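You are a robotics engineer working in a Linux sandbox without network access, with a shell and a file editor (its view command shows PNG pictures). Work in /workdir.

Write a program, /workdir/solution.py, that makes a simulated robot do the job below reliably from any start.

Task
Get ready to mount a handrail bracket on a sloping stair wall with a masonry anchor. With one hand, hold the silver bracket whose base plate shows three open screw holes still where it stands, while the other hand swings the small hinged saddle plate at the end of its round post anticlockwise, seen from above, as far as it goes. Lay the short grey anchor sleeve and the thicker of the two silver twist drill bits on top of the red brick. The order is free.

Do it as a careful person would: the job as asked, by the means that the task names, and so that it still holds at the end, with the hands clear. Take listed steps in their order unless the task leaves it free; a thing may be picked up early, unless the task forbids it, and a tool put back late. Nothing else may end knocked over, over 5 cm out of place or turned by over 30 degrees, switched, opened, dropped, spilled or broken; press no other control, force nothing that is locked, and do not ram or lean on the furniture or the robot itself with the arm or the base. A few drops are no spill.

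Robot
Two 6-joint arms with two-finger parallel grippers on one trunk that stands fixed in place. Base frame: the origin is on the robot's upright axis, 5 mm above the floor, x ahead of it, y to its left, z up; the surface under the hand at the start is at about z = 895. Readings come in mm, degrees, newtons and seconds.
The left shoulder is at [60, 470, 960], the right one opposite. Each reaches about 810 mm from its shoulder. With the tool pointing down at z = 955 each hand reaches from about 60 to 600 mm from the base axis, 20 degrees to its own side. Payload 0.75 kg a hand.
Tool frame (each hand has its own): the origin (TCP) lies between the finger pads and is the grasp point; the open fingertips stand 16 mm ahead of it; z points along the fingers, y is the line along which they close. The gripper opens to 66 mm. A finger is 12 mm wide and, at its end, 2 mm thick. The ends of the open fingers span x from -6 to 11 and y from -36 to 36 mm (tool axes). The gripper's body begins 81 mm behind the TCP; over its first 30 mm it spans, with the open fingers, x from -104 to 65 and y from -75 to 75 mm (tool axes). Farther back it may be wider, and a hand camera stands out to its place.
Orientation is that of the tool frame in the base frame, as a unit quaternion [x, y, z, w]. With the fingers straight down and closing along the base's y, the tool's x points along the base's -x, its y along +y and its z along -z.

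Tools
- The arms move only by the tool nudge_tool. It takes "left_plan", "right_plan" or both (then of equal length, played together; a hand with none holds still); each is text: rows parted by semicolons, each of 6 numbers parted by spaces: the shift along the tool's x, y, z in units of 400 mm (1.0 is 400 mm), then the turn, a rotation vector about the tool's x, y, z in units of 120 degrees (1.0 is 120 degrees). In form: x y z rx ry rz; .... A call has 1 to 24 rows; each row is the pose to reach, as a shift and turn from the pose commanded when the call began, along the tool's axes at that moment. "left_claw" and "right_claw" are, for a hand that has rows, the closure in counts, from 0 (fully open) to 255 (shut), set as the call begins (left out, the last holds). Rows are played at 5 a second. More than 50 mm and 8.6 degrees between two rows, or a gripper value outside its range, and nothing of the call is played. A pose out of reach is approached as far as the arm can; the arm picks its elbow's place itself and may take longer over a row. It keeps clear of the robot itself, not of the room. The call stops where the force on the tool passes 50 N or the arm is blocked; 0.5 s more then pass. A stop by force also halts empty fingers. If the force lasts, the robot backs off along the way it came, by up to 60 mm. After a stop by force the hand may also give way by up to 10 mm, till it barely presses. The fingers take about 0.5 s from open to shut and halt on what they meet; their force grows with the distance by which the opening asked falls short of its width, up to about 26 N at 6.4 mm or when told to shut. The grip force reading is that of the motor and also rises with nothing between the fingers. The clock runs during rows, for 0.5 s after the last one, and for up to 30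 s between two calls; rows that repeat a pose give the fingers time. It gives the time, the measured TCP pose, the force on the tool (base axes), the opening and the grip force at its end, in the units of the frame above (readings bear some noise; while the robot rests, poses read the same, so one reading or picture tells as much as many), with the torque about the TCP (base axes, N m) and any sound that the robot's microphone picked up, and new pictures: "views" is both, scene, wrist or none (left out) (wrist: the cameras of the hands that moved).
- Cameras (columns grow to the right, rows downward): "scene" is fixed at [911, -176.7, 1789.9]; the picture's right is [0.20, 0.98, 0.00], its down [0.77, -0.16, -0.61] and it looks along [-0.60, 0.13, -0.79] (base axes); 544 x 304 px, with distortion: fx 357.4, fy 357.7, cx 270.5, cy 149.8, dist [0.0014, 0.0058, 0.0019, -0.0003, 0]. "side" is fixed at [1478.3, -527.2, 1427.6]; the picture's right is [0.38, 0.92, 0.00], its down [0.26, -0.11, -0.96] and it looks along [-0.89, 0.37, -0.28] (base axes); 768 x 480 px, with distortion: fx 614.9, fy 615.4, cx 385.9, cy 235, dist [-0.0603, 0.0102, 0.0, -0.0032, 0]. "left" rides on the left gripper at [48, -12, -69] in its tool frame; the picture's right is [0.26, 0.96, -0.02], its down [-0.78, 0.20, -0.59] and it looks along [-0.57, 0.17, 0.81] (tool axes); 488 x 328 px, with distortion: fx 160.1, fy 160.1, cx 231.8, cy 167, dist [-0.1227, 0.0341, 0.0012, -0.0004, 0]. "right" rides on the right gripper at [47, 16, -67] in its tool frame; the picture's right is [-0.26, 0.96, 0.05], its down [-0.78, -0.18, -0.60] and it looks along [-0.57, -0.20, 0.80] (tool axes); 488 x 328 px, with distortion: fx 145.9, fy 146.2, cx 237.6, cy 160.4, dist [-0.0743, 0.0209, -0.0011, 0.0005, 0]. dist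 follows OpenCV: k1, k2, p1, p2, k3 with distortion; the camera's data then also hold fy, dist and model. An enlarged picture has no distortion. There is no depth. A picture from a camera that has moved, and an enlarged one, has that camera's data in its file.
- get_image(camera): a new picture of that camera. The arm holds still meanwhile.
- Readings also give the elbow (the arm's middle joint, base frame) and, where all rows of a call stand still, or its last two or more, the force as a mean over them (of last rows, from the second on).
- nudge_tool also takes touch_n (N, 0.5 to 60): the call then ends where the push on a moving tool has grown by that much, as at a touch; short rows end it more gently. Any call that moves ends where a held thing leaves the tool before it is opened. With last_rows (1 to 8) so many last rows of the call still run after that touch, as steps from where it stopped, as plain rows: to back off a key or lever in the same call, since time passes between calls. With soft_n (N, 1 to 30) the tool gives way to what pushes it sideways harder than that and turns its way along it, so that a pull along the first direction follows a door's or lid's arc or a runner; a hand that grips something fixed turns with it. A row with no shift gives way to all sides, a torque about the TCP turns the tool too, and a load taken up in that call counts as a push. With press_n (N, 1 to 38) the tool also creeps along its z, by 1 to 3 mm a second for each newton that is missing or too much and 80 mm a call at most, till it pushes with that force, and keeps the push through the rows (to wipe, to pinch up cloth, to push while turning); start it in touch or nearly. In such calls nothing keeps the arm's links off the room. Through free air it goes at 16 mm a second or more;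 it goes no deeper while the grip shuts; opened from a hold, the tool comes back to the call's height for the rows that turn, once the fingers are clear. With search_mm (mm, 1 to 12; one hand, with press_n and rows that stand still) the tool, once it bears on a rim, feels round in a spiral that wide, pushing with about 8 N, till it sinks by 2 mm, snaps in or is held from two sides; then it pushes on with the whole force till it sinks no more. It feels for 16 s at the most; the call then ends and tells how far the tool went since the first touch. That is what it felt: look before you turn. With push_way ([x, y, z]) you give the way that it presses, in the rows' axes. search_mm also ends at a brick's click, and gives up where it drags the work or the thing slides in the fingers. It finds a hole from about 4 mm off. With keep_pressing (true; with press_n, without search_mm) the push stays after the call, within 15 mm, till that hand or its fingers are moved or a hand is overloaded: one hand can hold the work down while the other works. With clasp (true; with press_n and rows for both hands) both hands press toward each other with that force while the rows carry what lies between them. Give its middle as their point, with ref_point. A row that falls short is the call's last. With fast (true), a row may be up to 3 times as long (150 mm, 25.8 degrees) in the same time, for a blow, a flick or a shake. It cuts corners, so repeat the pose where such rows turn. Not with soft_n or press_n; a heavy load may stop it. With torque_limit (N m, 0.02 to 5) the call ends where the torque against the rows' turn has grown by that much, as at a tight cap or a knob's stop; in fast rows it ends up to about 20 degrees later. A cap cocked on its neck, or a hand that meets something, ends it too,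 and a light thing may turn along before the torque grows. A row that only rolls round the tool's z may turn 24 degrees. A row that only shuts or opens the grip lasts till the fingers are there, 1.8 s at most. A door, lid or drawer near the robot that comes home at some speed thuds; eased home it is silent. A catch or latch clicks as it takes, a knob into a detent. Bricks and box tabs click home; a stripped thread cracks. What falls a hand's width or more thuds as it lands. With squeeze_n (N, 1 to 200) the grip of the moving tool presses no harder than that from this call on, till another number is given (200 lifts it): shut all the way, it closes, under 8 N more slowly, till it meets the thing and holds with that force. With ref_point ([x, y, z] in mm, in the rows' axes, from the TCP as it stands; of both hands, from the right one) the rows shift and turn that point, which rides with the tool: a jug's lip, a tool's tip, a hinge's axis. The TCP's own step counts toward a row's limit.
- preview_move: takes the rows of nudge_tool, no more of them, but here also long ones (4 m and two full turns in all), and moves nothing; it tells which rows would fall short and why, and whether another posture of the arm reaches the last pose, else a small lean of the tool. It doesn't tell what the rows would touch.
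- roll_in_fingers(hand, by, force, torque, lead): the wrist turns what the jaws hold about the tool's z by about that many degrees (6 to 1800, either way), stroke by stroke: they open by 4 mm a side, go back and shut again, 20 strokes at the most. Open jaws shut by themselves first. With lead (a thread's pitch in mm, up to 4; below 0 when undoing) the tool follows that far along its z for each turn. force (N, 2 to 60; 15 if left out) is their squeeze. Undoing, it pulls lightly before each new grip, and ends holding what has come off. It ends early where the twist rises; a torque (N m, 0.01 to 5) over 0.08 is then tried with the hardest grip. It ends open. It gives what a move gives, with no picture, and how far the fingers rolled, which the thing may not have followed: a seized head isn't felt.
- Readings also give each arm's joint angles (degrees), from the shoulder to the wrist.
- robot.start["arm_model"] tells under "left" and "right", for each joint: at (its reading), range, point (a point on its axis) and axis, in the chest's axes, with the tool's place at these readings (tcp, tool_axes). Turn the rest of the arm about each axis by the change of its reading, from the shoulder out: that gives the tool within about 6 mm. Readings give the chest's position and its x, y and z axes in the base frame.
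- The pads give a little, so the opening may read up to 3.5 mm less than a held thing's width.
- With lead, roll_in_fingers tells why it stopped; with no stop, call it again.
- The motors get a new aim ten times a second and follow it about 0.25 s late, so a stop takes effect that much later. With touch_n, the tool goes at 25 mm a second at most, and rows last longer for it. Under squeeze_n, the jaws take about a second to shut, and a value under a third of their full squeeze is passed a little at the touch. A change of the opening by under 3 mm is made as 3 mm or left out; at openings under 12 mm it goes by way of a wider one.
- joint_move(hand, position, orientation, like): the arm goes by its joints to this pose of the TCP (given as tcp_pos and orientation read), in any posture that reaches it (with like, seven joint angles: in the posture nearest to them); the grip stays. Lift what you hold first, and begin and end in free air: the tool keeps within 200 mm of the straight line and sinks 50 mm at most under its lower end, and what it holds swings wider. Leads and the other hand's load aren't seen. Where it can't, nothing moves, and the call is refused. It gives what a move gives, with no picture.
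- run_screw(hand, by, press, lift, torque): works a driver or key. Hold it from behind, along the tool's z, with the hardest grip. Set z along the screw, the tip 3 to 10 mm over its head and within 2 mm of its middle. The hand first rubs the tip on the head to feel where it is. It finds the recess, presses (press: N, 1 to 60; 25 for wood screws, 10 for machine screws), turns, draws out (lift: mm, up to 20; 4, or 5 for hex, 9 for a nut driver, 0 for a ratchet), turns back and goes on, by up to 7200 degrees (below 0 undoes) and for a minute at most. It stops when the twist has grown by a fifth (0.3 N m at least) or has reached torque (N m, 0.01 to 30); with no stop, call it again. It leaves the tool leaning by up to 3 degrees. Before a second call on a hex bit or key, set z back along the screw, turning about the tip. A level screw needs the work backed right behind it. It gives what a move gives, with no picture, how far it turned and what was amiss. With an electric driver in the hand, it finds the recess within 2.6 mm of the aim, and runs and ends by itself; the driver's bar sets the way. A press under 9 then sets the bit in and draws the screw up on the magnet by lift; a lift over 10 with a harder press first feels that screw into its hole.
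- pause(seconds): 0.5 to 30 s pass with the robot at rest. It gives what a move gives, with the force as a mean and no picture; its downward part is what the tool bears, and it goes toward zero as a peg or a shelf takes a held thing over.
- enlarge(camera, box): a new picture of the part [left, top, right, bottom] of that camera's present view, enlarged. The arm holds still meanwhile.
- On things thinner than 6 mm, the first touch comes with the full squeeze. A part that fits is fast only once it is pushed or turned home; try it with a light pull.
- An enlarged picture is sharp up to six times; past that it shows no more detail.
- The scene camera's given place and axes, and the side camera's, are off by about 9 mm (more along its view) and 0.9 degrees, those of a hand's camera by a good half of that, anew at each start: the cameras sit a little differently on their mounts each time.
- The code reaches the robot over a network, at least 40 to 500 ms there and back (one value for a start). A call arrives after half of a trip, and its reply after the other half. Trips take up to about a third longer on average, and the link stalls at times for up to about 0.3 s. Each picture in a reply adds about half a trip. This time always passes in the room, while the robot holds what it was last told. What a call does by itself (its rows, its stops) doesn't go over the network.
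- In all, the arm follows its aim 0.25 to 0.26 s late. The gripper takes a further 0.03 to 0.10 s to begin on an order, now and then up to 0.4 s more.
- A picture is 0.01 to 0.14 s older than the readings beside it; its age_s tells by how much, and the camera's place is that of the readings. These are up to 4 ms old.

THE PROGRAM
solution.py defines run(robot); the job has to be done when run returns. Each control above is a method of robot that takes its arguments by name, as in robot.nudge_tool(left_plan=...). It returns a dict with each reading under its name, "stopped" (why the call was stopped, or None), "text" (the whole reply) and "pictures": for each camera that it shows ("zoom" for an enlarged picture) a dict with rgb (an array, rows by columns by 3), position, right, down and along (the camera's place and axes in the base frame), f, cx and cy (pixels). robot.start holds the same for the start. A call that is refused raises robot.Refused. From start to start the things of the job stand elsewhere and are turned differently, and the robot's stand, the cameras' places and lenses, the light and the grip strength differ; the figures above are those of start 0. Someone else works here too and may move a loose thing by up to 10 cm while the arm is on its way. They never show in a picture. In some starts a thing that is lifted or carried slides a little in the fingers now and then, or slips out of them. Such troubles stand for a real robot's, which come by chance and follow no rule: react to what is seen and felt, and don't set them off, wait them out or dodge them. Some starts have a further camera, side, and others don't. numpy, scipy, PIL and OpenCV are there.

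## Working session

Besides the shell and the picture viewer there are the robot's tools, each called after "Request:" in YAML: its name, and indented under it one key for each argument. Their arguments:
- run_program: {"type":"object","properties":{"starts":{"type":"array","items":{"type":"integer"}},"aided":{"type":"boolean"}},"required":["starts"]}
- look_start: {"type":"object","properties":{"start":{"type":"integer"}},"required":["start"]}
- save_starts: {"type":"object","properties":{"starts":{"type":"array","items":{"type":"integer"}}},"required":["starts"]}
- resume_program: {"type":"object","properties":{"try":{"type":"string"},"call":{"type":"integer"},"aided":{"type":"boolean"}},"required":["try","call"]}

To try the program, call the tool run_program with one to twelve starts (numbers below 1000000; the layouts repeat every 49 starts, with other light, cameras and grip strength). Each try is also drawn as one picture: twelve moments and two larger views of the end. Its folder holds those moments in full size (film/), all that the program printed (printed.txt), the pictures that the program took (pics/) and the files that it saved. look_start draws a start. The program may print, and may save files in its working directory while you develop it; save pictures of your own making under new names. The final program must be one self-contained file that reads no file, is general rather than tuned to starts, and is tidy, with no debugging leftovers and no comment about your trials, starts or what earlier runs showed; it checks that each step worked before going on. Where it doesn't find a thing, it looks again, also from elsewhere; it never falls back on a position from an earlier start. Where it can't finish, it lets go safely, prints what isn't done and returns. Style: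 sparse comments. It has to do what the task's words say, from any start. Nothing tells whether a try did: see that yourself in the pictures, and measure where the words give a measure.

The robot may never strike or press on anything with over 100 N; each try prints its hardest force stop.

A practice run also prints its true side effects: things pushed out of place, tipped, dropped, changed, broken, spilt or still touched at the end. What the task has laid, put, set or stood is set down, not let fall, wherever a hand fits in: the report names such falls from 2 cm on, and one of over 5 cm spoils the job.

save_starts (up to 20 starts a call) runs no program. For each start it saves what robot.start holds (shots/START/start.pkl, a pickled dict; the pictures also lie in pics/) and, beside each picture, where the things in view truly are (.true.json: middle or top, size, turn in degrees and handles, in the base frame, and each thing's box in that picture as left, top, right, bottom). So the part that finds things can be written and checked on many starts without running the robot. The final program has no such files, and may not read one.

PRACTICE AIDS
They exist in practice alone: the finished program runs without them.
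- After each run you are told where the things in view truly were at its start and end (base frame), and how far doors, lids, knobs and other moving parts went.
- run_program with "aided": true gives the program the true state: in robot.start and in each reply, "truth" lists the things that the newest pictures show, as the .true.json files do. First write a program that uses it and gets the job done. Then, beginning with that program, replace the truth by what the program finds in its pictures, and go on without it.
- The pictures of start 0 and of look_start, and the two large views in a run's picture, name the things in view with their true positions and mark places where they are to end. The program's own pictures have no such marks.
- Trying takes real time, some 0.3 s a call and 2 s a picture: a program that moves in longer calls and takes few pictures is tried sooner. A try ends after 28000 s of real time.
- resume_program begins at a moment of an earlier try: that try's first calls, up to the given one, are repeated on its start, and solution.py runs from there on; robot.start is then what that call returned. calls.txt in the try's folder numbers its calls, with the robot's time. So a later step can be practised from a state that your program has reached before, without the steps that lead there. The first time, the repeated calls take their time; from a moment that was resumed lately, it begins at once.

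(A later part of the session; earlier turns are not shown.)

```bash
cd /workdir && cat p3_arm.py
```

```text
# The robot

class Linkage:
    """Waist, shoulder, elbow and a spherical wrist, for either arm in the right arm's signs."""
    used = [0, 1, 3, 4, 5, 6]
    straightest = 34
    flip = 80

    def __init__(self, start, side):
        model = start['arm_model'][side]
        mirror = np.sign(model['axis'][0][2])
        self.signs = np.array([mirror, 1, 1, mirror, 1, mirror])
        self.low, self.high = np.sort(np.array(model['range'])[self.used] * self.signs[:, None], axis=1).T
        self.low[2] = self.straightest
        at = np.array(model['at'])[self.used] * self.signs
        shoulder, elbow, wrist = (np.array(model['point'][i]) for i in (1, 3, 5))
        self.shoulder = shoulder + start['chest position']
        self.upper, self.fore, self.hand = size(elbow - shoulder), size(wrist - elbow), size(model['tcp'] - wrist)
        self.crank = heading((about_z(-at[0]) @ (elbow - shoulder))[[2, 0]]) - at[1]

    def forward(self, q):
        waist = about_z(q[0])
        fore = waist @ about_y(q[1] + q[2])
        axes = fore @ about_z(q[3]) @ about_y(q[4]) @ about_z(q[5])
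        elbow = self.shoulder + self.upper * (waist @ about_y(q[1] + self.crank))[:, 2]
        return Pose(elbow + self.fore * fore[:, 2] + self.hand * axes[:, 2], axes)

    def inverse(self, pose):
        wrist = pose(-self.hand * Z) - self.shoulder
        cosine = (wrist @ wrist - self.upper ** 2 - self.fore ** 2) / (2 * self.upper * self.fore)
        if abs(cosine) >= 1:
            return None
        bend = np.arccos(cosine)
        upper = heading([wrist[2], size(wrist[:2])]) - heading([self.upper + self.fore * cosine, self.fore * np.sin(bend)])
        q = [heading(wrist), upper - self.crank, np.degrees(bend) + self.crank]
        m = (about_z(q[0]) @ about_y(q[1] + q[2])).T @ pose.axes
        q = np.array(q + [heading(m[:2, 2]), heading([m[2, 2], size(m[:2, 2])]), heading([-m[2, 0], m[2, 1]])])
        return q if ((q >= self.low) & (q <= self.high)).all() else None

    def eased(self, pose):
        """The pose, leant about the fingertips towards the shoulder if that brings it within reach."""
        axis = unit(np.cross(self.shoulder - pose(TIP), pose.axes[:, 2]))
        for angle in range(22):
            leant = Pose.putting(TIP, pose(TIP), turn(angle * axis) @ pose.axes)
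            q = self.inverse(leant)
            if q is not None and q[2] > self.straightest + 3:
                return leant
        return pose

    def strain(self, *poses):
        """A cost that grows towards the joints' ends and the straight wrist; infinite out of reach or if the wrist flips."""
        joints = []
        for pose in poses:
            q = self.inverse(pose)
            if q is None or joints and np.abs(q - joints[-1]).max() > self.flip:
                return np.inf
            joints.append(q)
        q = np.array(joints)
        room = np.c_[np.minimum(q - self.low, self.high - q) - 5, q[:, 4] - 15, (115 - np.abs(q[:, 3])) / 2]
        return np.inf if room.min() < 0 else float((np.maximum(1 - room / 18, 0) ** 2).sum(1).max())

    def jacobian(self, q, point):
        here = self.forward(q)
        steps = [self.forward(q + d) for d in 0.01 * np.eye(6)]
        return np.column_stack([np.r_[s(point) - here(point), turn_of(s.axes @ here.axes.T)] for s in steps]) / 0.01


@dataclass
class Load:
    """The openings between which a thing is held, and the one that lets it go."""
    thinnest: float
    thickest: float
    loose: float


class Arm:
    # How far a joint's aim must swing over before the joint follows a reversal.
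    play = np.array([0.22, 1.85, 0.55, 0.2, 0.3, 0.15])

    def __init__(self, cell, side):
        self.cell, self.side = cell, side
        self.linkage = Linkage(cell.robot.start, side)
        picture = cell.robot.start['pictures'][side]
        self.camera = View(picture)
        self.mount = self.pose.inverse() @ Pose(self.camera.eye, self.camera.axes)
        self.lens_error, self.lens_score, self.load = np.zeros(3), FINGERTIPS.least_score, None
        self.reset_aim()

    def reading(self, name):
        return self.cell.readings[f'{self.side}_{name}']

    @property
    def pose(self):
        return Pose(self.reading('tcp_pos'), Rotation.from_quat(self.reading('orientation')).as_matrix())

    @property
    def joints(self):
        return np.array(self.reading('joint angles'))[self.linkage.used] * self.linkage.signs

    @property
    def opening(self):
        return self.reading('gripper_width')

    def reset_aim(self):
        self.aim, self.way = self.joints, np.zeros(6)

    def rows(self, aims):
        origin = self.linkage.forward(self.aim).inverse()
        steps = [origin @ self.linkage.forward(q) for q in aims]
        return ';'.join(' '.join(f'{v:.6f}' for v in np.r_[s.place / 400, turn_of(s.axes) / 120]) for s in steps)

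    def send(self, aims, **options):
        for first in range(0, len(aims), 24):
            self.cell.play({self: aims[first:first + 24]}, **options)

    def turn_joints(self, changes):
        """Play a row for each change of the joints, taking up their play where they reverse."""
        aims = [self.aim]
        for change in changes:
            way = np.where(np.abs(change) > 0.05, np.sign(change), self.way)
            aims.append(aims[-1] + change + self.play * (way - self.way) / 2)
            self.way = way
        self.send(aims[1:])

    def path(self, start, goal, pace):
        """Joint angles along the fingertips' straight way between two poses, or None."""
        first, last = self.linkage.inverse(start), self.linkage.inverse(self.linkage.eased(goal))
        if last is None:
            return None
        first = self.joints if first is None else first
        rows = int(max(size(goal(TIP) - start(TIP)) / pace, size((last - first)[3:]) / 5.5)) + 1
        path = [first]
        for share in np.arange(1, rows + 1) / rows:
            axes = self.linkage.forward(first + share * (last - first)).axes
            q = self.linkage.inverse(Pose.putting(TIP, start(TIP) + share * (goal(TIP) - start(TIP)), axes))
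            if q is None or np.abs(q - path[-1]).max() > 25:
                return None
            path.append(q)

    def go(self, goal, pace=25.0, aloft=False):
        path = self.path(self.pose, goal, pace)
        if path is None or not aloft and np.ptp(path, axis=0).max() > self.linkage.flip:
            raise Trouble(f'the {self.side} arm has no way to its goal')
        self.turn_joints(np.vstack([np.diff(path, axis=0), np.zeros(6)]))

    def swing_to(self, goal):
        """Go by the joints, which also works from a stretched or odd posture."""
        joints = self.linkage.inverse(goal)
        like = np.insert(joints * self.linkage.signs, 2, 0)
        reply = self.cell.robot.joint_move(hand=self.side, position=goal.place.tolist(), like=like.tolist(),
                                           orientation=Rotation.from_matrix(goal.axes).as_quat().tolist())
        self.cell.readings.update(reply)
        self.reset_aim()
        if reply['stopped']:
            raise Trouble(f"a move fell short: {reply['stopped']}")
        self.aim = joints

    def edge(self, shift, axes, point=TIP):
        """One small step of a point of the hand; the other joints spare the stiff shoulder a reversal."""
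        jacobian = self.linkage.jacobian(self.joints, point)
        twist = turn_of(axes @ self.pose.axes.T)
        weights = np.array([1, 1, 1, 0.6, 0.6, 0.6])
        wanted = np.r_[shift, twist * min(1, 3 / max(size(twist), 1e-6))] * weights
        for free in (np.ones(6), np.array([1, 0, 1, 1, 1, 1])):
            j = jacobian * weights[:, None] * free
            change = np.linalg.solve(j.T @ j + 0.03 * np.eye(6), j.T @ wanted)
            if change[1] * self.way[1] >= 0 or abs(change[1]) > 1.2:
                break
        self.turn_joints([change])

    def bear_down(self):
        """Make the joints' friction resist any lifting."""
        self.turn_joints([np.array([0, 0.25, 0.1, 0, 0, 0])])

    def near(self, goal, point, tolerance):
        twist = size(turn_of(goal.axes @ self.pose.axes.T))
        return size(goal(point) - self.pose(point)) < tolerance and twist < 2 + tolerance / 4

    def settle(self, goal, point=TIP, tolerance=1.2):
        goal = self.linkage.eased(goal)
        for _ in range(5):
            if self.near(goal, point, tolerance):
                return
            if self.near(goal, point, 11):
                self.edge(0.85 * (goal(point) - self.pose(point)), goal.axes, point)
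            else:
                self.go(goal, 12)

    def grip(self, opening, rows=2, **options):
        claw = int(round(255 * (1 - opening / FULL_OPENING)))
        self.send([self.aim] * rows, **{f'{self.side}_claw': claw}, **options)

    def clasp(self, load):
        self.load = load
        self.grip(0, squeeze_n=26)
        self.check_hold()

    @property
    def holds(self):
        return self.load is not None and self.load.thinnest < self.opening < self.load.thickest

    def check_hold(self):
        if not self.holds:
            raise Trouble(f'the {self.side} hand has no proper hold, at {self.opening:.0f} mm')

    def release(self):
        if self.load:
            load, self.load = self.load, None
            self.grip(load.loose)

    def touch_down(self, goal):
        """Lower the fingertips over their goal until they sink no more; gives the aim at the first touch."""
        goal = self.linkage.eased(goal)
        heights, aims = [np.inf] * 3, []
        while self.pose(TIP)[2] > goal(TIP)[2] - 22:
            heights.append(self.pose(TIP)[2])
            aims.append(self.aim)
            if heights[-4] - heights[-1] < 1.2:
                return aims[-4]
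            sinking = heights[-2] - heights[-1] > 1
            self.edge((goal(TIP) - self.pose(TIP)) * [0.6, 0.6, 0] * sinking - 2.5 * Z, goal.axes if sinking else self.pose.axes)
        raise Trouble('the hand met no surface')

    def set_down(self, goal):
        """Let go with the fingertips just off the surface, so that they do not drag it as they open."""
        self.settle(goal.moved(20 * Z), tolerance=3)
        self.send([self.touch_down(goal)])
        height = self.pose(TIP)[2] + 0.8 + 3 * abs(self.pose.axes[2, 1])
        for _ in range(10):
            if self.pose(TIP)[2] < height:
                self.edge(1.5 * Z, self.pose.axes)
        self.release()

    def view(self, points, detail, blockers=()):
        whole, lens = copy(self.camera), self.pose @ self.mount
        shift = self.pose.axes @ self.lens_error
        whole.eye, whole.axes = lens.place + shift, lens.axes
        picture = self.cell.enlarged(self.side, whole, points, detail)
        return picture and View(picture, shift, [(self.pose, fingers(round(self.opening)), 1), *blockers], self.camera.cast)

    def calibrate(self):
        """Find the camera's true place on the hand from the open fingertips; tells whether they showed clearly."""
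        tips = self.pose(FINGERTIPS.outline(None, 0)[0])
        view = self.view(np.vstack([around(tip, 14, 14) for tip in tips]), 0)
        view.blockers = []
        seen = FINGERTIPS.locate(view, self.pose)
        if seen.score > self.lens_score:
            self.lens_error, self.lens_score = self.lens_error - self.pose.local(seen.pose.place), seen.score
        return seen.score > 0.75


class Cell:
    """The robot with its latest readings and its cameras."""

    def __init__(self, robot):
        self.robot = robot
        self.readings = dict(robot.start)
        self.arms = [Arm(self, side) for side in ('left', 'right')]
        self.scene = View(robot.start['pictures']['scene'])
        self.scene_error = np.zeros(3)

    def other(self, arm):
        return self.arms[arm is self.arms[0]]

    def play(self, aims, **options):
        """Play each arm's joint aims as rows, together."""
        reply = self.robot.nudge_tool(**{f'{arm.side}_plan': arm.rows(rows) for arm, rows in aims.items()}, **options)
        self.readings.update(reply)
        for arm, rows in aims.items():
            arm.aim = rows[-1]
        if reply['stopped'] or 'out of reach' in reply['text']:
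            for arm in aims:
                arm.reset_aim()
            raise Trouble(f"a move fell short: {reply['stopped'] or 'out of reach'}")

    def enlarged(self, name, whole, points, detail):
        """A picture of these points with about detail pixels a mm, joined from tiles; None if they are out of view."""
        pixels = whole.project(points)
        low, high = np.maximum(pixels.min(0), 0), np.minimum(pixels.max(0), whole.shape)
        if (high - low).min() < 8:
            return None
        zoom = min(detail / whole.scale(points.mean(0)), 6)
        counts = np.ceil((high - low) * zoom / whole.shape - 0.15).clip(1).astype(int)
        step = (high - low) / counts
        tiles = []
        for index in np.array(list(np.ndindex(*counts))):
            box = np.r_[low + step * index - 3, low + step * (index + 1) + 3].clip(0, np.tile(whole.shape, 2))
            tiles.append(self.robot.enlarge(camera=name, box=[int(v) for v in box])['pictures']['zoom'])
        return stitched(tiles)

    def view(self, points, detail, blockers):
        picture = self.enlarged('scene', self.scene, points - self.scene_error, detail)
        hands = [(arm.pose, hand_solids(arm.opening), 5) for arm in self.arms]
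        return picture and View(picture, self.scene_error, hands + blockers, self.scene.cast)


def stitched(tiles):
    """One picture from overlapping tiles, blended since each has an exposure of its own."""
    if len(tiles) == 1:
        return tiles[0]
    focal = tiles[0]['f']
    frames = [(np.array([[0, 0], t['rgb'].shape[1::-1]]) - [t['cx'], t['cy']]) * focal / t['f'] for t in tiles]
    low, high = np.vstack(frames).min(0), np.vstack(frames).max(0)
    total = 30 * np.append(np.median([tile['rgb'][::9, ::9] for tile in tiles], axis=(0, 1, 2)), 1).astype(np.float32)
    for tile, frame in zip(tiles, frames):
        rows, columns = (np.minimum(np.arange(n), np.arange(n)[::-1]) for n in tile['rgb'].shape[:2])
        weight = np.minimum.outer(rows, columns)[..., None].astype(np.float32) ** 2
        place = np.column_stack([np.eye(2) * focal / tile['f'], frame[0] - low])
        total = total + cv2.warpAffine(np.dstack([tile['rgb'] * weight, weight]), place, (high - low).astype(int))
    return dict(tiles[0], rgb=total[..., :3] / total[..., 3:], cx=-low[0], cy=-low[1])


def around(centre, radius, height=0.0):
    """Points on a level ring, and on its copies above and below."""
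    ring = arc(centre, radius * X, radius * Y, np.arange(0, 360, 30))[0]
    return np.vstack([ring - height * Z, ring + height * Z])
```

```bash
cd /workdir && cat p4_plan.py && sed -n 1,166p p1_geo.py
```

```text
# Plans: hand poses in the frame of the thing that they work on

POST_GRIP = np.array([3.0, 0, 3])
RIM, RIM_OPENING = np.array([6.1, 0, 8.6]), 28
OVERTURN = 8.0


def attitude(course, lean, tilt=0.0):
    """Fingers down and camera ahead, leant forward, tilted sideways and set on a course."""
    return about_z(course) @ turn(tilt * X) @ about_y(-lean) @ DOWN


def backed(pose, distance, rise=0.0):
    return pose.moved(rise * Z - distance * pose.axes[:, 2])


def crowding(gap, least, ample):
    return np.inf if gap < least else 2 * max(0.0, (ample - gap) / (ample - least)) ** 2


def lowest(pose):
    return pose(skin_of(HAND_BODY))[:, 2].min()


def cheapest(options, further):
    """The (cost, choice) option that is cheapest with its further cost added, which is slow to reckon."""
    lead = np.inf, None
    for cost, choice in sorted(options, key=lambda option: option[0]):
        if cost >= lead[0]:
            break
        lead = min(lead, (cost + further(choice), choice), key=lambda option: option[0])
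    return lead


def chosen(options, further, excuse):
    _, choice = cheapest(options, further)
    if choice is None:
        raise Hopeless(excuse)
    return choice


def holds(arm, bracket, hindrance):
    """Grips on the post, far enough ahead of the upright that no fingertip pries at it."""
    for facing, lean, tilt in product((1, -1), range(-12, 61, 12), range(-66, 67, 6)):
        spot = BRACKET.pivot * Z + (11 + 10 / np.cos(np.radians(lean)) + abs(tilt) / 20) * X
        hold = Pose.putting(POST_GRIP, spot, attitude(90 - 90 * facing, facing * lean, tilt))
        pose = bracket @ hold
        cost = 3 * arm.linkage.strain(backed(pose, 50, 45), backed(pose, 30, 20), pose)
        if cost < np.inf:
            cost += (min(facing * lean, 0) / 28) ** 2 + (tilt / 45) ** 2 + ((lean - 40) / 50) ** 2 + crowding(lowest(hold), 15, 50)
            yield cost + hindrance(pose, FULL_OPENING), hold


@dataclass
class Twist:
    """A pinch on the faces of the saddle's upper rim. Shutting the jaws brings the saddle round to the first angle."""
    pinch: Pose
    first: float

    def at(self, angle):
        return BRACKET.saddle(max(angle, self.first)) @ self.pinch

    def sweep(self, count):
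        return [self.at(angle) for angle in np.linspace(self.first, BRACKET.stop + OVERTURN, count)]


def twists(arm, bracket, hindrance):
    for facing, lean, tilt, ahead in product((1, -1), range(-35, 66, 10), (22, 28, 34, 40), (0, 12, 24)):
        axes = attitude(90 * facing, lean, facing * tilt)
        twist = Twist(Pose.putting(TIP, RIM + 5 * abs(axes[1, 2]) * about_y(30)[:, 2], axes), bracket.angle + ahead)
        poses = [bracket.pose @ pose for pose in twist.sweep(5)]
        cost = 3 * arm.linkage.strain(backed(poses[0], 45, 25), *poses, backed(poses[-1], 32, 10))
        if cost < np.inf and twist.first <= max(bracket.angle, BRACKET.stop):
            cost += ((tilt - 28) / 8) ** 2 + ((lean - 20) / 50) ** 2 + ahead / 24 + crowding(lowest(twist.at(0)), 15, 50)
            yield cost + max(hindrance(pose, RIM_OPENING) for pose in poses[::4]), twist


def plan_swing(arms, bracket, hindrance):
    """Holder, hold, turner and twist."""
    def between(choice):
        _, hold, _, twist = choice
        cost = 0
        for pose in twist.sweep(2):
            cost += crowding(clearance(hold, HAND_BODY, pose, HAND_BODY), 15, 45)
            cost += crowding(clearance(hold, hand_solids(16), pose, hand_solids(RIM_OPENING)), 6, 16) if cost < np.inf else 0
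        return cost

    options = [(a + b, (holder, hold, turner, twist)) for holder, turner in (arms, arms[::-1]) for (a, hold), (b, twist)
               in product(holds(holder, bracket.pose, hindrance), twists(turner, bracket, hindrance))]
    return chosen(options, between, 'it is not within reach of both hands')


@lru_cache(maxsize=None)
def pinch(course, lean, tilt):
    """The hand on a rod that lies along the course at the origin, its fingertips down on the surface."""
    axes = attitude(course, lean, tilt)
    return Pose.putting(TIP, 5 * abs(axes[2, 0]) * Z, axes)


def plan_laying(arm, rod, lean, brick, taken):
    """The cost of laying a rod on the brick, clear of the rods on it, and the hand's pose for that."""
    def hand_at(x, y, course, tilt):
        return pinch(course, lean, tilt).moved([x, y, BRICK.height])

    def further(choice):
        hand = hand_at(*choice)
        cost = 3 * arm.linkage.strain((brick @ hand).moved(20 * Z))
        if cost < np.inf:
            spot = Pose((*choice[:2], BRICK.height), about_z(choice[2]))
            for other in taken:
                cost += crowding(clearance(spot, rod.solids, *other), 12, 33)
                cost += crowding(clearance(hand, fingers(18), *other), 5, 18)
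        return cost

    options = []
    for x, y, course, tilt in product(range(-75, 76, 15), range(-27, 28, 9), range(0, 360, 20), range(-45, 46, 15)):
        ends = np.abs([x, y]) + rod.radius * np.abs(about_z(course)[:2, 0])
        overhang = max(0, *(ends - [92, 40]))
        options.append(((x / 36) ** 2 + (y / 20) ** 2 + (tilt / 24) ** 2 + (overhang / 12) ** 2, (x, y, course, tilt)))
    cost, choice = cheapest(options, further)
    return cost, choice and hand_at(*choice)


def plan_pick(arms, rod, place, brick, hindrance, taken):
    """Arm, lean and pinch; the lean has to suit the laying too, since the rod must come down level."""
    @lru_cache(maxsize=None)
    def laying(arm, lean):
        return plan_laying(arm, rod, lean, brick, taken)[0]

    def further(choice):
        arm, lean, hand = choice
        return hindrance(place @ hand, rod.width + 9) + laying(arm, lean)

    options = []
    for arm, course, lean, tilt in product(arms, (0, 180), range(-32, 33, 8), range(-30, 31, 10)):
        hand = pinch(course, lean, tilt)
        cost = 3 * arm.linkage.strain(backed(place @ hand, 60, 40), place @ hand, backed(place @ hand, 0, 90))
        options.append((cost + (lean / 26) ** 2 + (tilt / 14) ** 2 + crowding(lowest(hand), 14, 30), (arm, lean, hand)))
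    return chosen(options, further, f'no hand can take the {rod.name} to the brick')


"""Swing the handrail bracket's saddle to its stop, then lay the anchor sleeve and the thick bit on the brick.

Lengths are in mm, angles in degrees. Things are found by fitting their outlines to the edges in a picture.
"""
from collections import Counter
from contextlib import suppress
from copy import copy
from dataclasses import dataclass, replace
from functools import lru_cache
from itertools import chain, product

import cv2
import numpy as np
from scipy.spatial import ConvexHull
from scipy.spatial.transform import Rotation

X, Y, Z = np.eye(3)


class Trouble(Exception):
    pass


class Hopeless(Trouble):
    pass


# Geometry

def turn(vector):
    return Rotation.from_rotvec(vector, degrees=True).as_matrix()


def turn_of(matrix):
    return Rotation.from_matrix(matrix).as_rotvec(degrees=True)


def about_z(angle):
    c, s = np.cos(np.radians(angle)), np.sin(np.radians(angle))
    return np.array([[c, -s, 0], [s, c, 0], [0, 0, 1]])


def about_y(angle):
    c, s = np.cos(np.radians(angle)), np.sin(np.radians(angle))
    return np.array([[c, 0, s], [0, 1, 0], [-s, 0, c]])


def heading(v):
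    return np.degrees(np.arctan2(v[1], v[0]))


def size(v):
    return float(np.linalg.norm(v))


def unit(v):
    return v / np.maximum(np.linalg.norm(v, axis=-1, keepdims=True), 1e-9)


class Pose:
    def __init__(self, place=(0, 0, 0), axes=np.eye(3)):
        self.place, self.axes = np.array(place, float), axes

    @staticmethod
    def putting(point, place, axes):
        """The pose with these axes that has its own point at place."""
        return Pose(place - axes @ point, axes)

    def __call__(self, points):
        return np.asarray(points) @ self.axes.T + self.place

    def __matmul__(self, other):
        return Pose(self(other.place), self.axes @ other.axes)

    def local(self, points):
        return (points - self.place) @ self.axes

    def inverse(self):
        return Pose(-self.place @ self.axes, self.axes.T)

    def moved(self, shift):
        return Pose(self.place + shift, self.axes)

    def swung(self, angle):
        return Pose(self.place, about_z(angle) @ self.axes)

    def level(self):
        return Pose(self.place, about_z(heading(self.axes[:, 0])))


class Solid:
    """The convex hull of some corners."""

    def __init__(self, corners):
        self.corners = np.array(corners, float)
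        hull = ConvexHull(self.corners)
        self.planes = np.unique(hull.equations.round(5), axis=0)
        blends = np.array([b for b in product(range(5), repeat=3) if sum(b) == 4]) / 4
        self.skin = np.unique((blends @ self.corners[hull.simplices]).reshape(-1, 3).round(1), axis=0)

    def heights(self, points):
        return points @ self.planes[:, :3].T + self.planes[:, 3]

    def gap(self, points):
        return self.heights(points).max(-1).min()

    def hides(self, points, eye, margin=0.0):
        start = self.heights(points) - margin
        rise = self.heights(eye) - margin - start
        crossing = -start / np.where(rise == 0, 1e-9, rise)
        entry = np.where(rise < 0, crossing, 0).max(-1)
        leave = np.where(rise >= 0, crossing, 1).min(-1)
        return np.maximum(entry, 0) < np.minimum(leave, 1)


def box(xs, ys, zs):
    return Solid(list(product(xs, ys, zs)))


def line(a, b, count):
    a, b = np.array(a, float), np.array(b, float)
    return a + np.outer((np.arange(count) + 0.5) / count, b - a), np.tile(unit(b - a), (count, 1))


def arc(centre, first, second, angles):
    c, s = np.cos(np.radians(angles))[:, None], np.sin(np.radians(angles))[:, None]
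    return centre + c * first + s * second, unit(c * second - s * first)


def join(curves):
    """Points, tangents and part names of (name, curve) pairs."""
    return (np.vstack([c[0] for _, c in curves]), np.vstack([c[1] for _, c in curves]),
            np.concatenate([[name] * len(c[0]) for name, c in curves]))


# The hand, in its tool frame

FULL_OPENING = 66.0
TIP = np.array([3.2, 0, 16])
LENS = np.array([49, 0, -67])
DOWN = np.diag([1.0, -1, -1])
HAND_BODY = [box((-38, 38), (-76, 76), (-118, -81)), box((-45, 45), (-45, 45), (-235, -118)),
             box((-112, -38), (-30, 30), (-155, -81)), box((30, 68), (-32, 32), (-105, -55))]


@lru_cache(maxsize=None)
def fingers(opening):
    sections = [(16, (-1.8, 8.2), (0, 1.2)), (-36, (-20, 19), (4.5, 24)), (-81, (-20, 19), (4.5, 24))]
    return [Solid([(x, s * (opening / 2 + y), z) for z, xs, ys in sections for x in xs for y in ys])
            for s in (-1, 1)]


def hand_solids(opening):
    return fingers(round(opening)) + HAND_BODY


def skin_of(solids):
    return np.vstack([solid.skin for solid in solids])


def clearance(pose, solids, other_pose, others):
    theirs = pose.local(other_pose(skin_of(others)))
    ours = other_pose.local(pose(skin_of(solids)))
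    return min([solid.gap(theirs) for solid in solids] + [other.gap(ours) for other in others])
```

```bash
cd /workdir && cat p2_see.py
```

```text
# Pictures

class View:
    def __init__(self, picture, shift=0.0, blockers=(), cast=1):
        self.rgb = (picture['rgb'] / cast).astype(np.float32)
        self.eye = np.array(picture['position']) + shift
        self.axes = np.column_stack([picture['right'], picture['down'], picture['along']])
        self.focal = picture['f']
        self.centre = np.array([picture['cx'], picture['cy']])
        self.bend = picture.get('dist', [0, 0])[:2]
        self.shape = np.array(self.rgb.shape[1::-1])
        self.blockers = list(blockers)
        grey = self.rgb.mean(2)
        white = np.maximum(np.median(self.rgb[grey >= np.percentile(grey, 75)], axis=0), 40)
        self.cast = white / white.mean()
        self.paint(grey * 200 / white.mean())

    def paint(self, grey):
        self.grey = blurred(grey.astype(np.float32), 0.8)
        self.slope = np.dstack([cv2.Sobel(self.grey, -1, 1, 0), cv2.Sobel(self.grey, -1, 0, 1)]) / 8
        self.plain = morphed((np.abs(self.slope).sum(2) < 3).astype(np.uint8), cv2.MORPH_ERODE, 41)
        self.fields = {}

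    def repainted(self, grey):
        other = copy(self)
        other.paint(grey)
        return other

    def project(self, points):
        local = (points - self.eye) @ self.axes
        flat = local[..., :2] / np.maximum(local[..., 2:], 1.0)
        if any(self.bend):
            r2 = np.minimum((flat ** 2).sum(-1, keepdims=True), 4)
            flat = flat * (1 + self.bend[0] * r2 + self.bend[1] * r2 ** 2)
        return flat * self.focal + self.centre

    def on_level(self, pixels, height):
        rays = np.dstack([(pixels - self.centre) / self.focal, np.ones(pixels.shape[:2])]) @ self.axes.T
        return self.eye + rays * (height - self.eye[2]) / np.minimum(rays[..., 2:], -0.01)

    def scale(self, point):
        return self.focal / max((point - self.eye) @ self.axes[:, 2], 30)

    def normals(self, points, tangents):
        along = unit(self.project(points + 0.1 * tangents) - self.project(points))
        return along[:, ::-1] * [-1, 1]

    def shows(self, points):
        pixels = self.project(points)
        shown = ((pixels > 1) & (pixels < self.shape - 2)).all(-1)
        for pose, solids, margin in self.blockers:
            local, eye = pose.local(points), pose.local(self.eye)
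            for solid in solids:
                shown &= ~solid.hides(local, eye, margin)
        return shown

    def field(self, blur):
        """Edge directions as doubled angles, of length near 1 where an edge is clear."""
        step = max(round(3 * np.log2(blur)), -1)
        if step not in self.fields:
            blur = 2 ** (step / 3)
            gx, gy = cv2.split(self.slope)
            a, b, energy = (blurred(m, blur) for m in (gx * gx - gy * gy, 2 * gx * gy, gx * gx + gy * gy))
            self.fields[step] = np.dstack([a, b]) / (energy + 9 / max(blur, 1) ** 0.5)[..., None]
        return self.fields[step]

    def agreement(self, points, tangents, shifts, blur):
        """How well an edge runs along each outline point, for each shift of the outline: -1 to 1."""
        nx, ny = self.normals(points, tangents).T
        seen = sample(self.field(blur * self.scale(points.mean(0))), self.project(points + shifts[:, None]))
        return seen[..., 0] * (nx * nx - ny * ny) + seen[..., 1] * 2 * nx * ny

    def snap(self, points, tangents, reach):
        """The nearest strong edge across each outline point: pixels, normals and weights."""
        reach = max(reach * self.scale(points.mean(0)), 2)
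        pixels, normals = self.project(points), self.normals(points, tangents)
        steps = np.linspace(-reach, reach, 41)
        slope = sample(self.slope, pixels[:, None] + normals[:, None] * steps[:, None])
        across = np.abs((slope * normals[:, None]).sum(-1))
        strength = np.maximum(3 * across - 2 * np.linalg.norm(slope, axis=-1), 0)
        peaks = np.zeros_like(strength)
        peaks[:, 1:-1] = strength[:, 1:-1] * (across[:, 1:-1] >= np.maximum(across[:, 2:], across[:, :-2]))
        best = (np.sqrt(peaks) * np.exp(-0.6 * (steps / reach) ** 2)).argmax(1)
        weights = np.clip(peaks[np.arange(len(best)), best] / 4 - 0.25, 0, 1)
        return pixels + normals * steps[best, None], normals, weights


def sample(image, pixels):
    pixels = np.clip(pixels, -10, 10000).astype(np.float32)
    parts = np.array_split(pixels, len(pixels) // 30000 + 1)
    return np.concatenate([cv2.remap(image, part, None, cv2.INTER_LINEAR) for part in parts])


def blurred(image, radius):
    return cv2.GaussianBlur(image, (0, 0), radius)


def morphed(image, operation, diameter):
    return cv2.morphologyEx(image, operation, cv2.getStructuringElement(cv2.MORPH_ELLIPSE, (diameter, diameter)))


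def ramp(value, none, full):
    return np.clip((value - none) / (full - none), 0, 1)


def redness(rgb):
    r, g, b = cv2.split(blurred(rgb, 1))
    return ramp((r - np.maximum(g, b)) / (r + 15), 0.14, 0.28)


@dataclass
class Sighting:
    pose: Pose
    angle: float = 0.0
    score: float = 0.0
    on_red: bool = False


def best(sightings):
    return max(sightings, key=lambda sighting: sighting.score)


class Shape:
    """A thing whose outline can be found in a view. Its origin is on the surface under its middle."""
    name = ''
    middle = np.zeros(3)
    radius = 0.0
    solids = ()
    bulky = True
    symmetry = 360
    grain = 3.0
    detail = 1.0
    tries = 4
    least_score = 0.5

    def outline(self, eye, angle):
        raise NotImplementedError

    def bent(self, points, parts, angle):
        return points

    def hinged(self, view, sighting):
        return sighting

    def likeness(self, view, sighting):
        return 1.0

    def shown_outline(self, view, sighting):
        points, tangents, parts = self.outline(sighting.pose.local(view.eye), sighting.angle)
        shown = view.shows(sighting.pose(points))
        return points[shown], tangents[shown], parts[shown], shown.mean()

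    def proposals(self, view, guess, reach, swing, rises):
        cells = int(np.ceil(reach * 5 / size(guess.pose.place - view.eye)))
        half = reach / cells
        ticks = np.linspace(-half, half, int(2 * half / self.grain) + 2)
        shifts = np.array(list(product(ticks, ticks, rises)))
        swing = min(swing, self.symmetry / 2)
        yaws = np.linspace(-swing, swing, 2 * int(np.radians(swing) * self.radius / self.grain / 1.6 + 0.5) + 1)
        found = []
        centres = (2 * np.arange(cells) + 1) * half - reach
        for dx, dy in product(centres, centres):
            centre = guess.pose.moved([dx, dy, 0])
            likely = shifts[self.likely(view, centre(self.middle) + shifts)]
            found += [self.best_shifted(view, replace(guess, pose=centre.swung(yaw)), likely) for yaw in yaws if len(likely)]
        kept = []
        ends = np.array([X, -X]) * self.radius
        for one in sorted(found, key=lambda s: -s.score):
            if all(size(one.pose(ends) - other.pose(ends)) > 4 * self.grain for other in kept):
                kept.append(one)
            if len(kept) == self.tries * min(cells, 3):
                break
        return kept

    def likely(self, view, middles):
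        pixels = view.project(middles)
        return ((pixels > -50) & (pixels < view.shape + 50)).all(1) & (sample(view.plain, pixels[:, None])[:, 0] < 1)

    def best_shifted(self, view, sighting, shifts):
        scores = self.rough_scores(view, sighting, shifts)
        return replace(sighting, pose=sighting.pose.moved(shifts[scores.argmax()]), score=scores.max())

    def rough_scores(self, view, sighting, shifts):
        pose = sighting.pose
        points, tangents, _ = self.outline(pose.local(view.eye), sighting.angle)
        return view.agreement(pose(points[::2]), tangents[::2] @ pose.axes.T, shifts, 0.45 * self.grain).mean(1)

    def refine(self, view, sighting, prior, spread):
        """Gauss-Newton fit of pose and angle; spread tells how far each may be from the prior."""
        for reach in np.array([2, 1.3, 0.8, 0.5, 0.4]) * self.grain:
            points, tangents, parts, _ = self.shown_outline(view, sighting)
            if len(points) < 16:
                return replace(sighting, score=0.0)
            pose = sighting.pose
            scale = view.scale(pose(self.middle))
            pixels, normals, weights = view.snap(pose(points), tangents @ pose.axes.T, reach)
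            noise = (0.3 * scale + 0.4) * np.sqrt(len(points) / 30)
            offset = np.r_[pose(self.middle) - prior.pose(self.middle), turn_of(pose.axes @ prior.pose.axes.T),
                           sighting.angle - prior.angle]

            def changed(x):
                return Pose.putting(self.middle, pose(self.middle) + x[:3], turn(x[3:6]) @ pose.axes)

            def misses(x):
                return ((view.project(changed(x)(self.bent(points, parts, x[6]))) - pixels) * normals).sum(1)

            x = np.zeros(7)
            miss = misses(x)
            slopes = np.column_stack([misses(d) - miss for d in 0.1 * np.eye(7)]) / 0.1
            firm = 1 / np.square(spread)
            for _ in range(6):
                trust = weights / (1 + ((miss + slopes @ x) / max(0.3 * reach * scale, 0.7)) ** 2) / noise ** 2
                x = -np.linalg.solve((slopes.T * trust) @ slopes + np.diag(firm), slopes.T @ (trust * miss) + firm * offset)
            sighting = Sighting(changed(x), sighting.angle + x[6])
        return self.judged(view, sighting)

    def agreement(self, view, sighting):
        points, tangents, parts, share = self.shown_outline(view, sighting)
        if len(points) < 16:
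            return np.zeros(len(points)), parts, 0.0
        pose = sighting.pose
        return view.agreement(pose(points), tangents @ pose.axes.T, np.zeros((1, 3)), 0.15 * self.grain)[0], parts, share

    def judged(self, view, sighting):
        agreement, _, share = self.agreement(view, sighting)
        return replace(sighting, score=share and agreement.mean() * self.likeness(view, sighting) * min(1, share / 0.5))

    def confirms(self, view, sighting):
        return sighting.score > self.least_score

    def find(self, view, guess, reach, swing, height):
        """The best sighting within reach and swing of the guess, given the doubt in its height."""
        def fit(start):
            prior = replace(start, pose=start.pose.moved((guess.pose.place - start.pose.place) * Z))
            fitted = self.refine(view, start, prior, np.array([100, 100, height, 3, 3, 400, 30]))
            return replace(fitted, score=fitted.score * (1 - 0.1 * size(fitted.pose.place - guess.pose.place) / max(reach, 60)))

        rises = height * np.arange(-2, 3) if height > 5 else (0,)
        seen = best([fit(fit(one)) for one in [guess] + self.proposals(view, guess, reach, swing, rises)])
        gaze = unit(seen.pose(self.middle) - view.eye)
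        nudges = np.vstack([view.axes.T[:2], 2 * gaze, 4 * gaze]) * self.grain
        for _ in range(3):
            start = best([seen, fit(self.hinged(view, seen))])
            seen = best([start] + [fit(replace(start, pose=start.pose.moved(nudge))) for nudge in (*nudges, *-nudges)])
            if seen.score < start.score + 0.01:
                break
        return seen


class Fingertips(Shape):
    name = 'fingertips'
    middle = TIP
    radius = 45
    grain = 1.2

    def outline(self, eye, angle):
        curves = []
        for s in (-1, 1):
            edges = [((7.2, 0, 16), (-0.8, 0, 16), 8), ((-2.15, 0.09, 15), (-9.5, 2, -6), 14),
                     ((8.4, 1.45, 15), (11.8, 8.95, -2), 14)]
            for a, b, count in edges:
                a, b = ((np.array(p) + Y * FULL_OPENING / 2) * [1, s, 1] for p in (a, b))
                curves.append(('finger', line(a, b, count)))
        return join(curves)

    def contrasts(self, view, tool, shifts):
        """How much lighter it is just outside the outline than just inside, for each shift: 0 to 1."""
        points, tangents, _ = self.outline(None, 0)
        pixels, normals = view.project(tool(points) + shifts[:, None]), view.normals(tool(points), tangents @ tool.axes.T)
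        cores = tool(np.sign(points) * [0, FULL_OPENING / 2 + 4, 0])
        outward = np.sign(((view.project(tool(points)) - view.project(cores)) * normals).sum(1, keepdims=True))
        step = 1.2 * view.scale(tool(TIP)) * outward * normals
        return ramp(sample(view.grey, pixels + step) / (sample(view.grey, pixels - step) + 5), 1, 1.5).mean(1)

    def rough_scores(self, view, sighting, shifts):
        return super().rough_scores(view, sighting, shifts) + self.contrasts(view, sighting.pose, shifts)

    def likeness(self, view, sighting):
        return self.contrasts(view, sighting.pose, np.zeros((1, 3)))[0]

    def locate(self, view, tool):
        """The hand's pose as its own camera sees it."""
        across, along = np.arange(-14, 14.1, 1.0), np.arange(-30, 30.1, 2.0)
        shifts = np.array(list(product(across, across, along))) @ view.axes.T
        guess = self.best_shifted(view, Sighting(tool), shifts)
        return self.refine(view, guess, guess, np.array([50, 50, 50, 0.01, 0.01, 0.01, 1]))


class Bracket(Shape):
    """x runs along the post to the saddle; the angle is the saddle's, anticlockwise."""
    name = 'bracket'
    middle = np.array([10.0, 0, 40])
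    radius = 70
    pivot = np.array([61.0, 0, 66])
    rail = np.array([25.3, 0, 0])
    stop = 40.0
    post = Solid([(x, 8 * np.cos(a), 66 + 8 * np.sin(a)) for x in (-18, 55) for a in np.arange(12) * np.pi / 6])
    upright = box((-17, 6), (-6, 6), (6, 60))
    plate = box((-55, 20.3), (-23.6, 23.6), (0, 6.4))
    hinge = box((55, 65), (-5, 5), (59, 73))
    solids = [post, upright, plate, box((55, 78), (-17, 17), (51, 81))]

    def __init__(self, holder=None):
        self.holder, self.least_score = holder, 0.33 if holder else 0.5

    def saddle(self, angle):
        return Pose(self.pivot, about_z(angle))

    def bent(self, points, parts, angle):
        return np.where((parts == 'saddle')[:, None], self.saddle(angle)(points - self.pivot), points)

    def hinged(self, view, sighting):
        return best([self.judged(view, replace(sighting, angle=angle)) for angle in np.linspace(-self.stop, self.stop, 17)])

    def outline(self, eye, angle):
        saddle = self.saddle(angle)
        curves = [('saddle', (saddle(points), tangents @ saddle.axes.T)) for points, tangents in self.saddle_edges()]
        curves += [('post', edge) for edge in self.post_edges(eye)] + [('plate', edge) for edge in self.plate_edges(eye)]
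        curves += [('hole', arc(np.array([x, y, 6.2]), 6.1 * X, 6.1 * Y, np.arange(0, 360, 36)))
                   for x, y in ((7.7, 16.2), (7.7, -16.2), (-43.5, 0))]
        points, tangents, parts = join(curves)
        shown = ~self.hides(points, eye, saddle)
        return points[shown], tangents[shown], parts[shown]

    def saddle_edges(self):
        yield line((-4.3, -4, 7.3), (-4.3, 4, 7.3), 4)
        for s in (-1, 1):
            yield line((-3.8, s * 4.5, 7.3), (3, s * 4.5, 7.3), 4)
            for radius in (19.8, 22.3):
                rim = self.rail - radius * about_y(s * 41)[:, 0]
                yield line(rim - 12.5 * Y, rim + 12.5 * Y, 10)
                yield arc(self.rail + s * 13 * Y, -radius * X, radius * Z, np.linspace(-37, 37, 8))

    def post_edges(self, eye):
        across = (eye - self.pivot) * [0, 1, 1]
        front, flank, ahead = 7.9 * unit(across), 7.9 * np.cross(unit(across), X), 7.9 / max(size(across), 9)
        for s in (-1, 1):
            rim = self.pivot * Z + ahead * front + s * np.sqrt(1 - ahead ** 2) * flank
            yield line(rim - 17 * X, rim + 54 * X, 20)
        for x in (-17.8, 49.4, 54.8):
            yield arc(self.pivot * Z + x * X, front, flank, np.linspace(-65, 65, 6))

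    @staticmethod
    def plate_edges(eye):
        for s in (-1, 1):
            z = 6.2 * (s * eye[1] < 23.4)
            yield line((-50, s * 23.4, z), (15.3, s * 23.4, z), 16)
        for x, far in ((-55.2, eye[0] > -55.2), (20.4, eye[0] < 20.4)):
            yield line((x, -18.6, 6.2 * far), (x, 18.6, 6.2 * far), 12)

    def hides(self, points, eye, saddle):
        lifted = points + 1.5 * unit(eye - points)
        hidden = np.any([solid.hides(lifted, eye, -0.7) for solid in (self.post, self.upright, self.hinge)], axis=0)
        ray = saddle.local(lifted[:, None] + unit(eye - points)[:, None] * np.arange(0, 130, 1.5)[:, None]) - self.rail
        x, y, z = np.moveaxis(ray, -1, 0)
        hidden |= ((np.abs(np.hypot(x, z) - 21.05) < 1.15) & (np.abs(y) < 12.9) & (np.abs(z) < -0.86 * x)).any(1)
        for solid in hand_solids(14) if self.holder else ():
            hidden |= solid.hides(self.holder.local(points), self.holder.local(eye), 2)
        return hidden

    def confirms(self, view, sighting):
        """Only the bare bracket shows its screw holes."""
        agreement, parts, _ = self.agreement(view, sighting)
        return super().confirms(view, sighting) and agreement[parts == 'hole'].sum() > 0.25 * max(sum(parts == 'hole'), 8)


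class Brick(Shape):
    name = 'brick'
    height = 65.0
    middle = np.array([0, 0, 40.0])
    radius = 125
    solids = [box((-107, 107), (-51, 51), (0, height))]
    symmetry = 180
    grain = 6.0
    detail = 0.5

    def outline(self, eye, angle):
        half = np.array([106.5, 50, self.height / 2])
        centre = half * Z
        curves = []
        for k, a, b in product(range(3), (-1, 1), (-1, 1)):
            along, first, second = np.roll(np.eye(3), -k, 0) * [[1], [a], [b]]
            facing = [(eye - centre - n * half) @ n > 0 for n in (first, second)]
            if facing[0] != facing[1]:
                middle, reach = centre + (first + second) * half, along * (half - 4)
                curves.append(('edge', line(middle - reach, middle + reach, int(half[k] / 3.5))))
        return join(curves)

    def likely(self, view, middles):
        return (sample(view.grey, view.project(middles[:, None]))[:, 0] > 100) | ~view.shows(middles)

    def rough_scores(self, view, sighting, shifts):
        points = sighting.pose(self.outline(sighting.pose.local(view.eye), 0)[0][::2])
        inner = points + 0.15 * (points.mean(0) - points)
        filled = sample(view.grey, view.project(inner + shifts[:, None])).mean(1) / 200
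        return super().rough_scores(view, sighting, shifts) + 0.5 * filled

    def likeness(self, view, sighting):
        top = sighting.pose(list(product(np.linspace(-95, 95, 12), np.linspace(-40, 40, 6), [self.height])))
        top = top[view.shows(top)]
        if len(top) < 10:
            return 0.0
        return min(1, sample(view.grey, view.project(top)[None]).mean() / 170)

    def find(self, view, *args):
        return super().find(view.repainted(200 * redness(view.rgb)), *args)


class Chart:
    """A view redrawn to scale on a level plane, with the patches of fine streaks that bare metal shows."""
    pitch = 0.4

    def __init__(self, view, centre, radius):
        self.eye, self.corner = view.eye, centre - [radius, radius, 0]
        ticks = self.pitch * np.arange(5 * int(2 * radius / self.pitch / 5))
        grid = self.corner + np.dstack(np.meshgrid(ticks, ticks, 0))
        pixels = view.project(grid)
        shown = view.shows(grid[2::5, 2::5]).repeat(5, 0).repeat(5, 1)
        self.shown = morphed(shown.astype(np.uint8), cv2.MORPH_ERODE, 7)
        self.rgb = sample(view.rgb, pixels)
        self.grey = np.log(sample(view.grey, pixels) + 30)
        self.red = redness(self.rgb)
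        self.gleams = morphed(self.grey, cv2.MORPH_TOPHAT, 9)
        self.amid_red = morphed((self.red > 0.5).astype(np.uint8), cv2.MORPH_BLACKHAT, 35).astype(np.float32)
        contrasts = (morphed(self.grey, cv2.MORPH_CLOSE, n) - morphed(self.grey, cv2.MORPH_OPEN, n) for n in (9, 15))
        self.streaks = [np.maximum(contrast * (1 - self.red), 0.3 * self.amid_red) * self.shown for contrast in contrasts]

    def at(self, image, points):
        return sample(image, (points - self.corner)[..., :2] / self.pitch)

    def patches(self, least, most):
        for streaks, level in product(self.streaks, np.geomspace(0.025, 0.25, 7)):
            mask = morphed(morphed((streaks > level).astype(np.uint8), cv2.MORPH_CLOSE, 5), cv2.MORPH_OPEN, 7)
            _, labels, stats, _ = cv2.connectedComponentsWithStats(mask)
            for label, (x, y, width, height, count) in enumerate(stats):
                if label and least < count * self.pitch ** 2 < most:
                    rows, columns = np.nonzero(labels[y:y + height, x:x + width] == label)
                    yield self.corner + self.pitch * np.column_stack([columns + x, rows + y, 0 * rows])

    def strips(self, length, width):
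        """The straight strips that make up the patches; things that touch share a patch."""
        normals = arc(0 * X, X, Y, np.arange(0, 180, 3))[0]
        for patch in self.patches(0.4 * length * width, 2 * length * width + 1500):
            rest = np.ones(len(patch), bool)
            while rest.sum() * self.pitch ** 2 > 0.35 * length * width:
                offsets = (patch - patch.mean(0)) @ normals.T
                offsets -= offsets.min() - 10
                counts = [np.bincount(row.astype(int), minlength=int(offsets.max()) + 10) for row in offsets[rest][::3].T]
                votes = cv2.GaussianBlur(np.float32(counts), (21, 1), width / 3)
                angle, offset = np.unravel_index(votes.argmax(), votes.shape)
                inside = np.abs(offsets[:, angle] - offset - 0.5) < width / 2 + 1.5
                rest &= ~inside
                yield patch[inside]


class Rod:
    """A round thing of grey metal that lies along x. Its origin is on the surface under its middle."""
    bulky = False
    symmetry = 180
    detail = 2.8
    least_score = 0.25

    def __init__(self, name, length, width, taper):
        self.name, self.length, self.width, self.taper = name, length, width, taper
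        self.middle, self.radius = Z * width / 2, length / 2
        self.core, self.flanks = np.linspace(-0.3, 0.3, 9) * width, np.array([-1, 1]) * (width / 2 + 5)
        self.solids = [box((-length / 2, length / 2), (-width / 2, width / 2), (0, width))]

    def measured(self, chart, strip, height):
        """A strip as a sighting of this rod, scored by its length, its width and its look."""
        def probe(image, xs, ys):
            return chart.at(image, frame(np.dstack(np.meshgrid(xs, ys * slant, 0))))

        frame = Pose(strip.mean(0), about_z(heading(np.linalg.eigh(np.cov(strip[:, :2].T))[1][:, 1])))
        eye, along = frame.local(chart.eye), frame.local(strip)[:, 0]
        slant = np.hypot(1, eye[1] / eye[2])
        ends = np.array([along.min(), along.max()])
        beyond = ends[:, None] + np.outer([-1, 1], [2.5, 4, 5.5])
        ends += [1, -1] * (0.5 + 0.4 * (self.width - self.taper) * np.abs(eye[0] - ends) / eye[2])
        excess = np.ptp(ends) / self.length - 1
        if abs(excess) > 0.55:
            return Sighting(frame)

        xs, ys = np.arange(ends[0] + 2, ends[1] - 2, chart.pitch), np.arange(-10, 10, chart.pitch)
        on_red = probe(chart.red, xs, self.flanks).mean() > 0.55
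        band = self.band(chart, probe, xs, ys, on_red) + 1e-6
        frame = frame.moved(frame.axes[:, 1] * np.average(ys, weights=band) * slant)

        free = np.array([probe(chart.shown, stretch, self.core).all() for stretch in beyond])
        if free.all() or excess > 0:
            doubt = np.hypot(height / eye[2], 0.02 + 0.8 / self.length) * (1 + on_red)
            middle, length_fit = ends.mean(), np.exp(-(excess / doubt) ** 2 / 10)
        else:
            middle = (ends + [self.radius, -self.radius])[free.argmax()]
            length_fit = 0.5 * free.any() * ramp(excess, -0.6, -0.2)
        width_fit = ramp(abs(band.sum() * chart.pitch - self.width - 0.4 + 1.2 * on_red) - self.taper, 2.8, 1.6)
        strength = np.median(probe(chart.streaks[1], xs, self.core)) + 1e-6
        runs_on = max(probe(chart.streaks[1], stretch, self.core).mean(0).min() for stretch in beyond) / strength
        look = 1 if on_red else self.look(chart, probe, xs, strength)
        score = length_fit * width_fit * ramp(runs_on, 0.4, 0.15) * look
        return Sighting(Pose(frame(middle * X) - self.middle, frame.axes), score=score, on_red=on_red)

    @staticmethod
    def band(chart, probe, xs, ys, on_red):
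        """Where the metal is across a strip; unlike its shadow, it varies lengthwise."""
        if on_red:
            return ramp(probe(chart.amid_red, xs, ys).mean(1), 0.3, 0.5)
        changes = np.abs(np.gradient(probe(chart.grey, xs, ys), axis=1)) * probe(chart.shown, xs, ys)
        changes = np.minimum(changes, np.percentile(changes, 95)).mean(1)
        return ramp((changes - changes.min()) / (np.ptp(changes) + 1e-6), 0.3, 0.55)

    def look(self, chart, probe, xs, strength):
        """How much a strip looks like grey, gleaming metal on the plain, light bench: 0 to 1."""
        rim = np.linspace(xs[0] - 9, xs[-1] + 9, 30)
        clear = (probe(chart.shown, rim, self.flanks) > 0) & (probe(chart.red, rim, self.flanks) < 0.2)
        if clear.mean() < 0.3:
            return 0.0
        clutter = np.percentile(probe(chart.streaks[0], rim, self.flanks)[clear], 70) / strength
        dark, light = np.percentile(probe(chart.grey, rim, self.flanks)[clear], [22, 85])
        crosswise, lengthwise = np.abs(np.gradient(probe(chart.grey, xs, np.arange(-7, 8) * chart.pitch))).mean((1, 2))
        grain = crosswise / (lengthwise + 1e-6)
        colour = probe(chart.rgb, xs, self.core).mean((0, 1)) + 1
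        gleam = np.percentile(probe(chart.gleams, xs, self.core).max(0), 60)
        shade = probe(chart.grey, xs, self.core).mean() - light
        return np.prod([ramp(grain, 1.5, 2.6), ramp(grain, 11, 8), ramp(strength, 0.05, 0.1), ramp(gleam, 0.02, 0.045),
                        ramp(np.ptp(colour) / colour.mean(), 0.34, 0.22), ramp(shade, -0.6, -0.4),
                        ramp(clutter, 0.25, 0.12), ramp(light - dark, 0.45, 0.25), ramp(np.exp(light) - 30, 115, 155)])

    def find(self, view, guess, reach, swing, height):
        chart = Chart(view, guess.pose(self.middle), reach + self.radius + 25)
        found = [self.measured(chart, strip, max(height, 9)) for strip in chart.strips(self.length, self.width)]
        yaws = [(heading(one.pose.axes[:, 0] @ guess.pose.axes) + 90) % 180 - 90 for one in found]
        found = [one for one, yaw in zip(found, yaws) if abs(yaw) < swing + 8 and one.score > 0]
        if not found:
            return replace(guess, score=0.0)
        lead = best(found)
        alike = [one for one in found if one.score > 0.8 * lead.score and size(one.pose.place - lead.pose.place) < 12]
        way = sum(one.pose.axes[:, 0] * np.sign(one.pose.axes[:, 0] @ lead.pose.axes[:, 0]) for one in alike)
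        way = way if way @ guess.pose.axes[:, 0] >= 0 else -way
        return replace(lead, pose=Pose(np.median([one.pose.place for one in alike], axis=0), about_z(heading(way))))

    def confirms(self, view, sighting):
        return sighting.score > 0.55


FINGERTIPS, BRACKET, BRICK = Fingertips(), Bracket(), Brick()
SLEEVE, BIT = Rod('anchor sleeve', 38, 9.8, 2), Rod('thick drill bit', 102, 8, 0)
```

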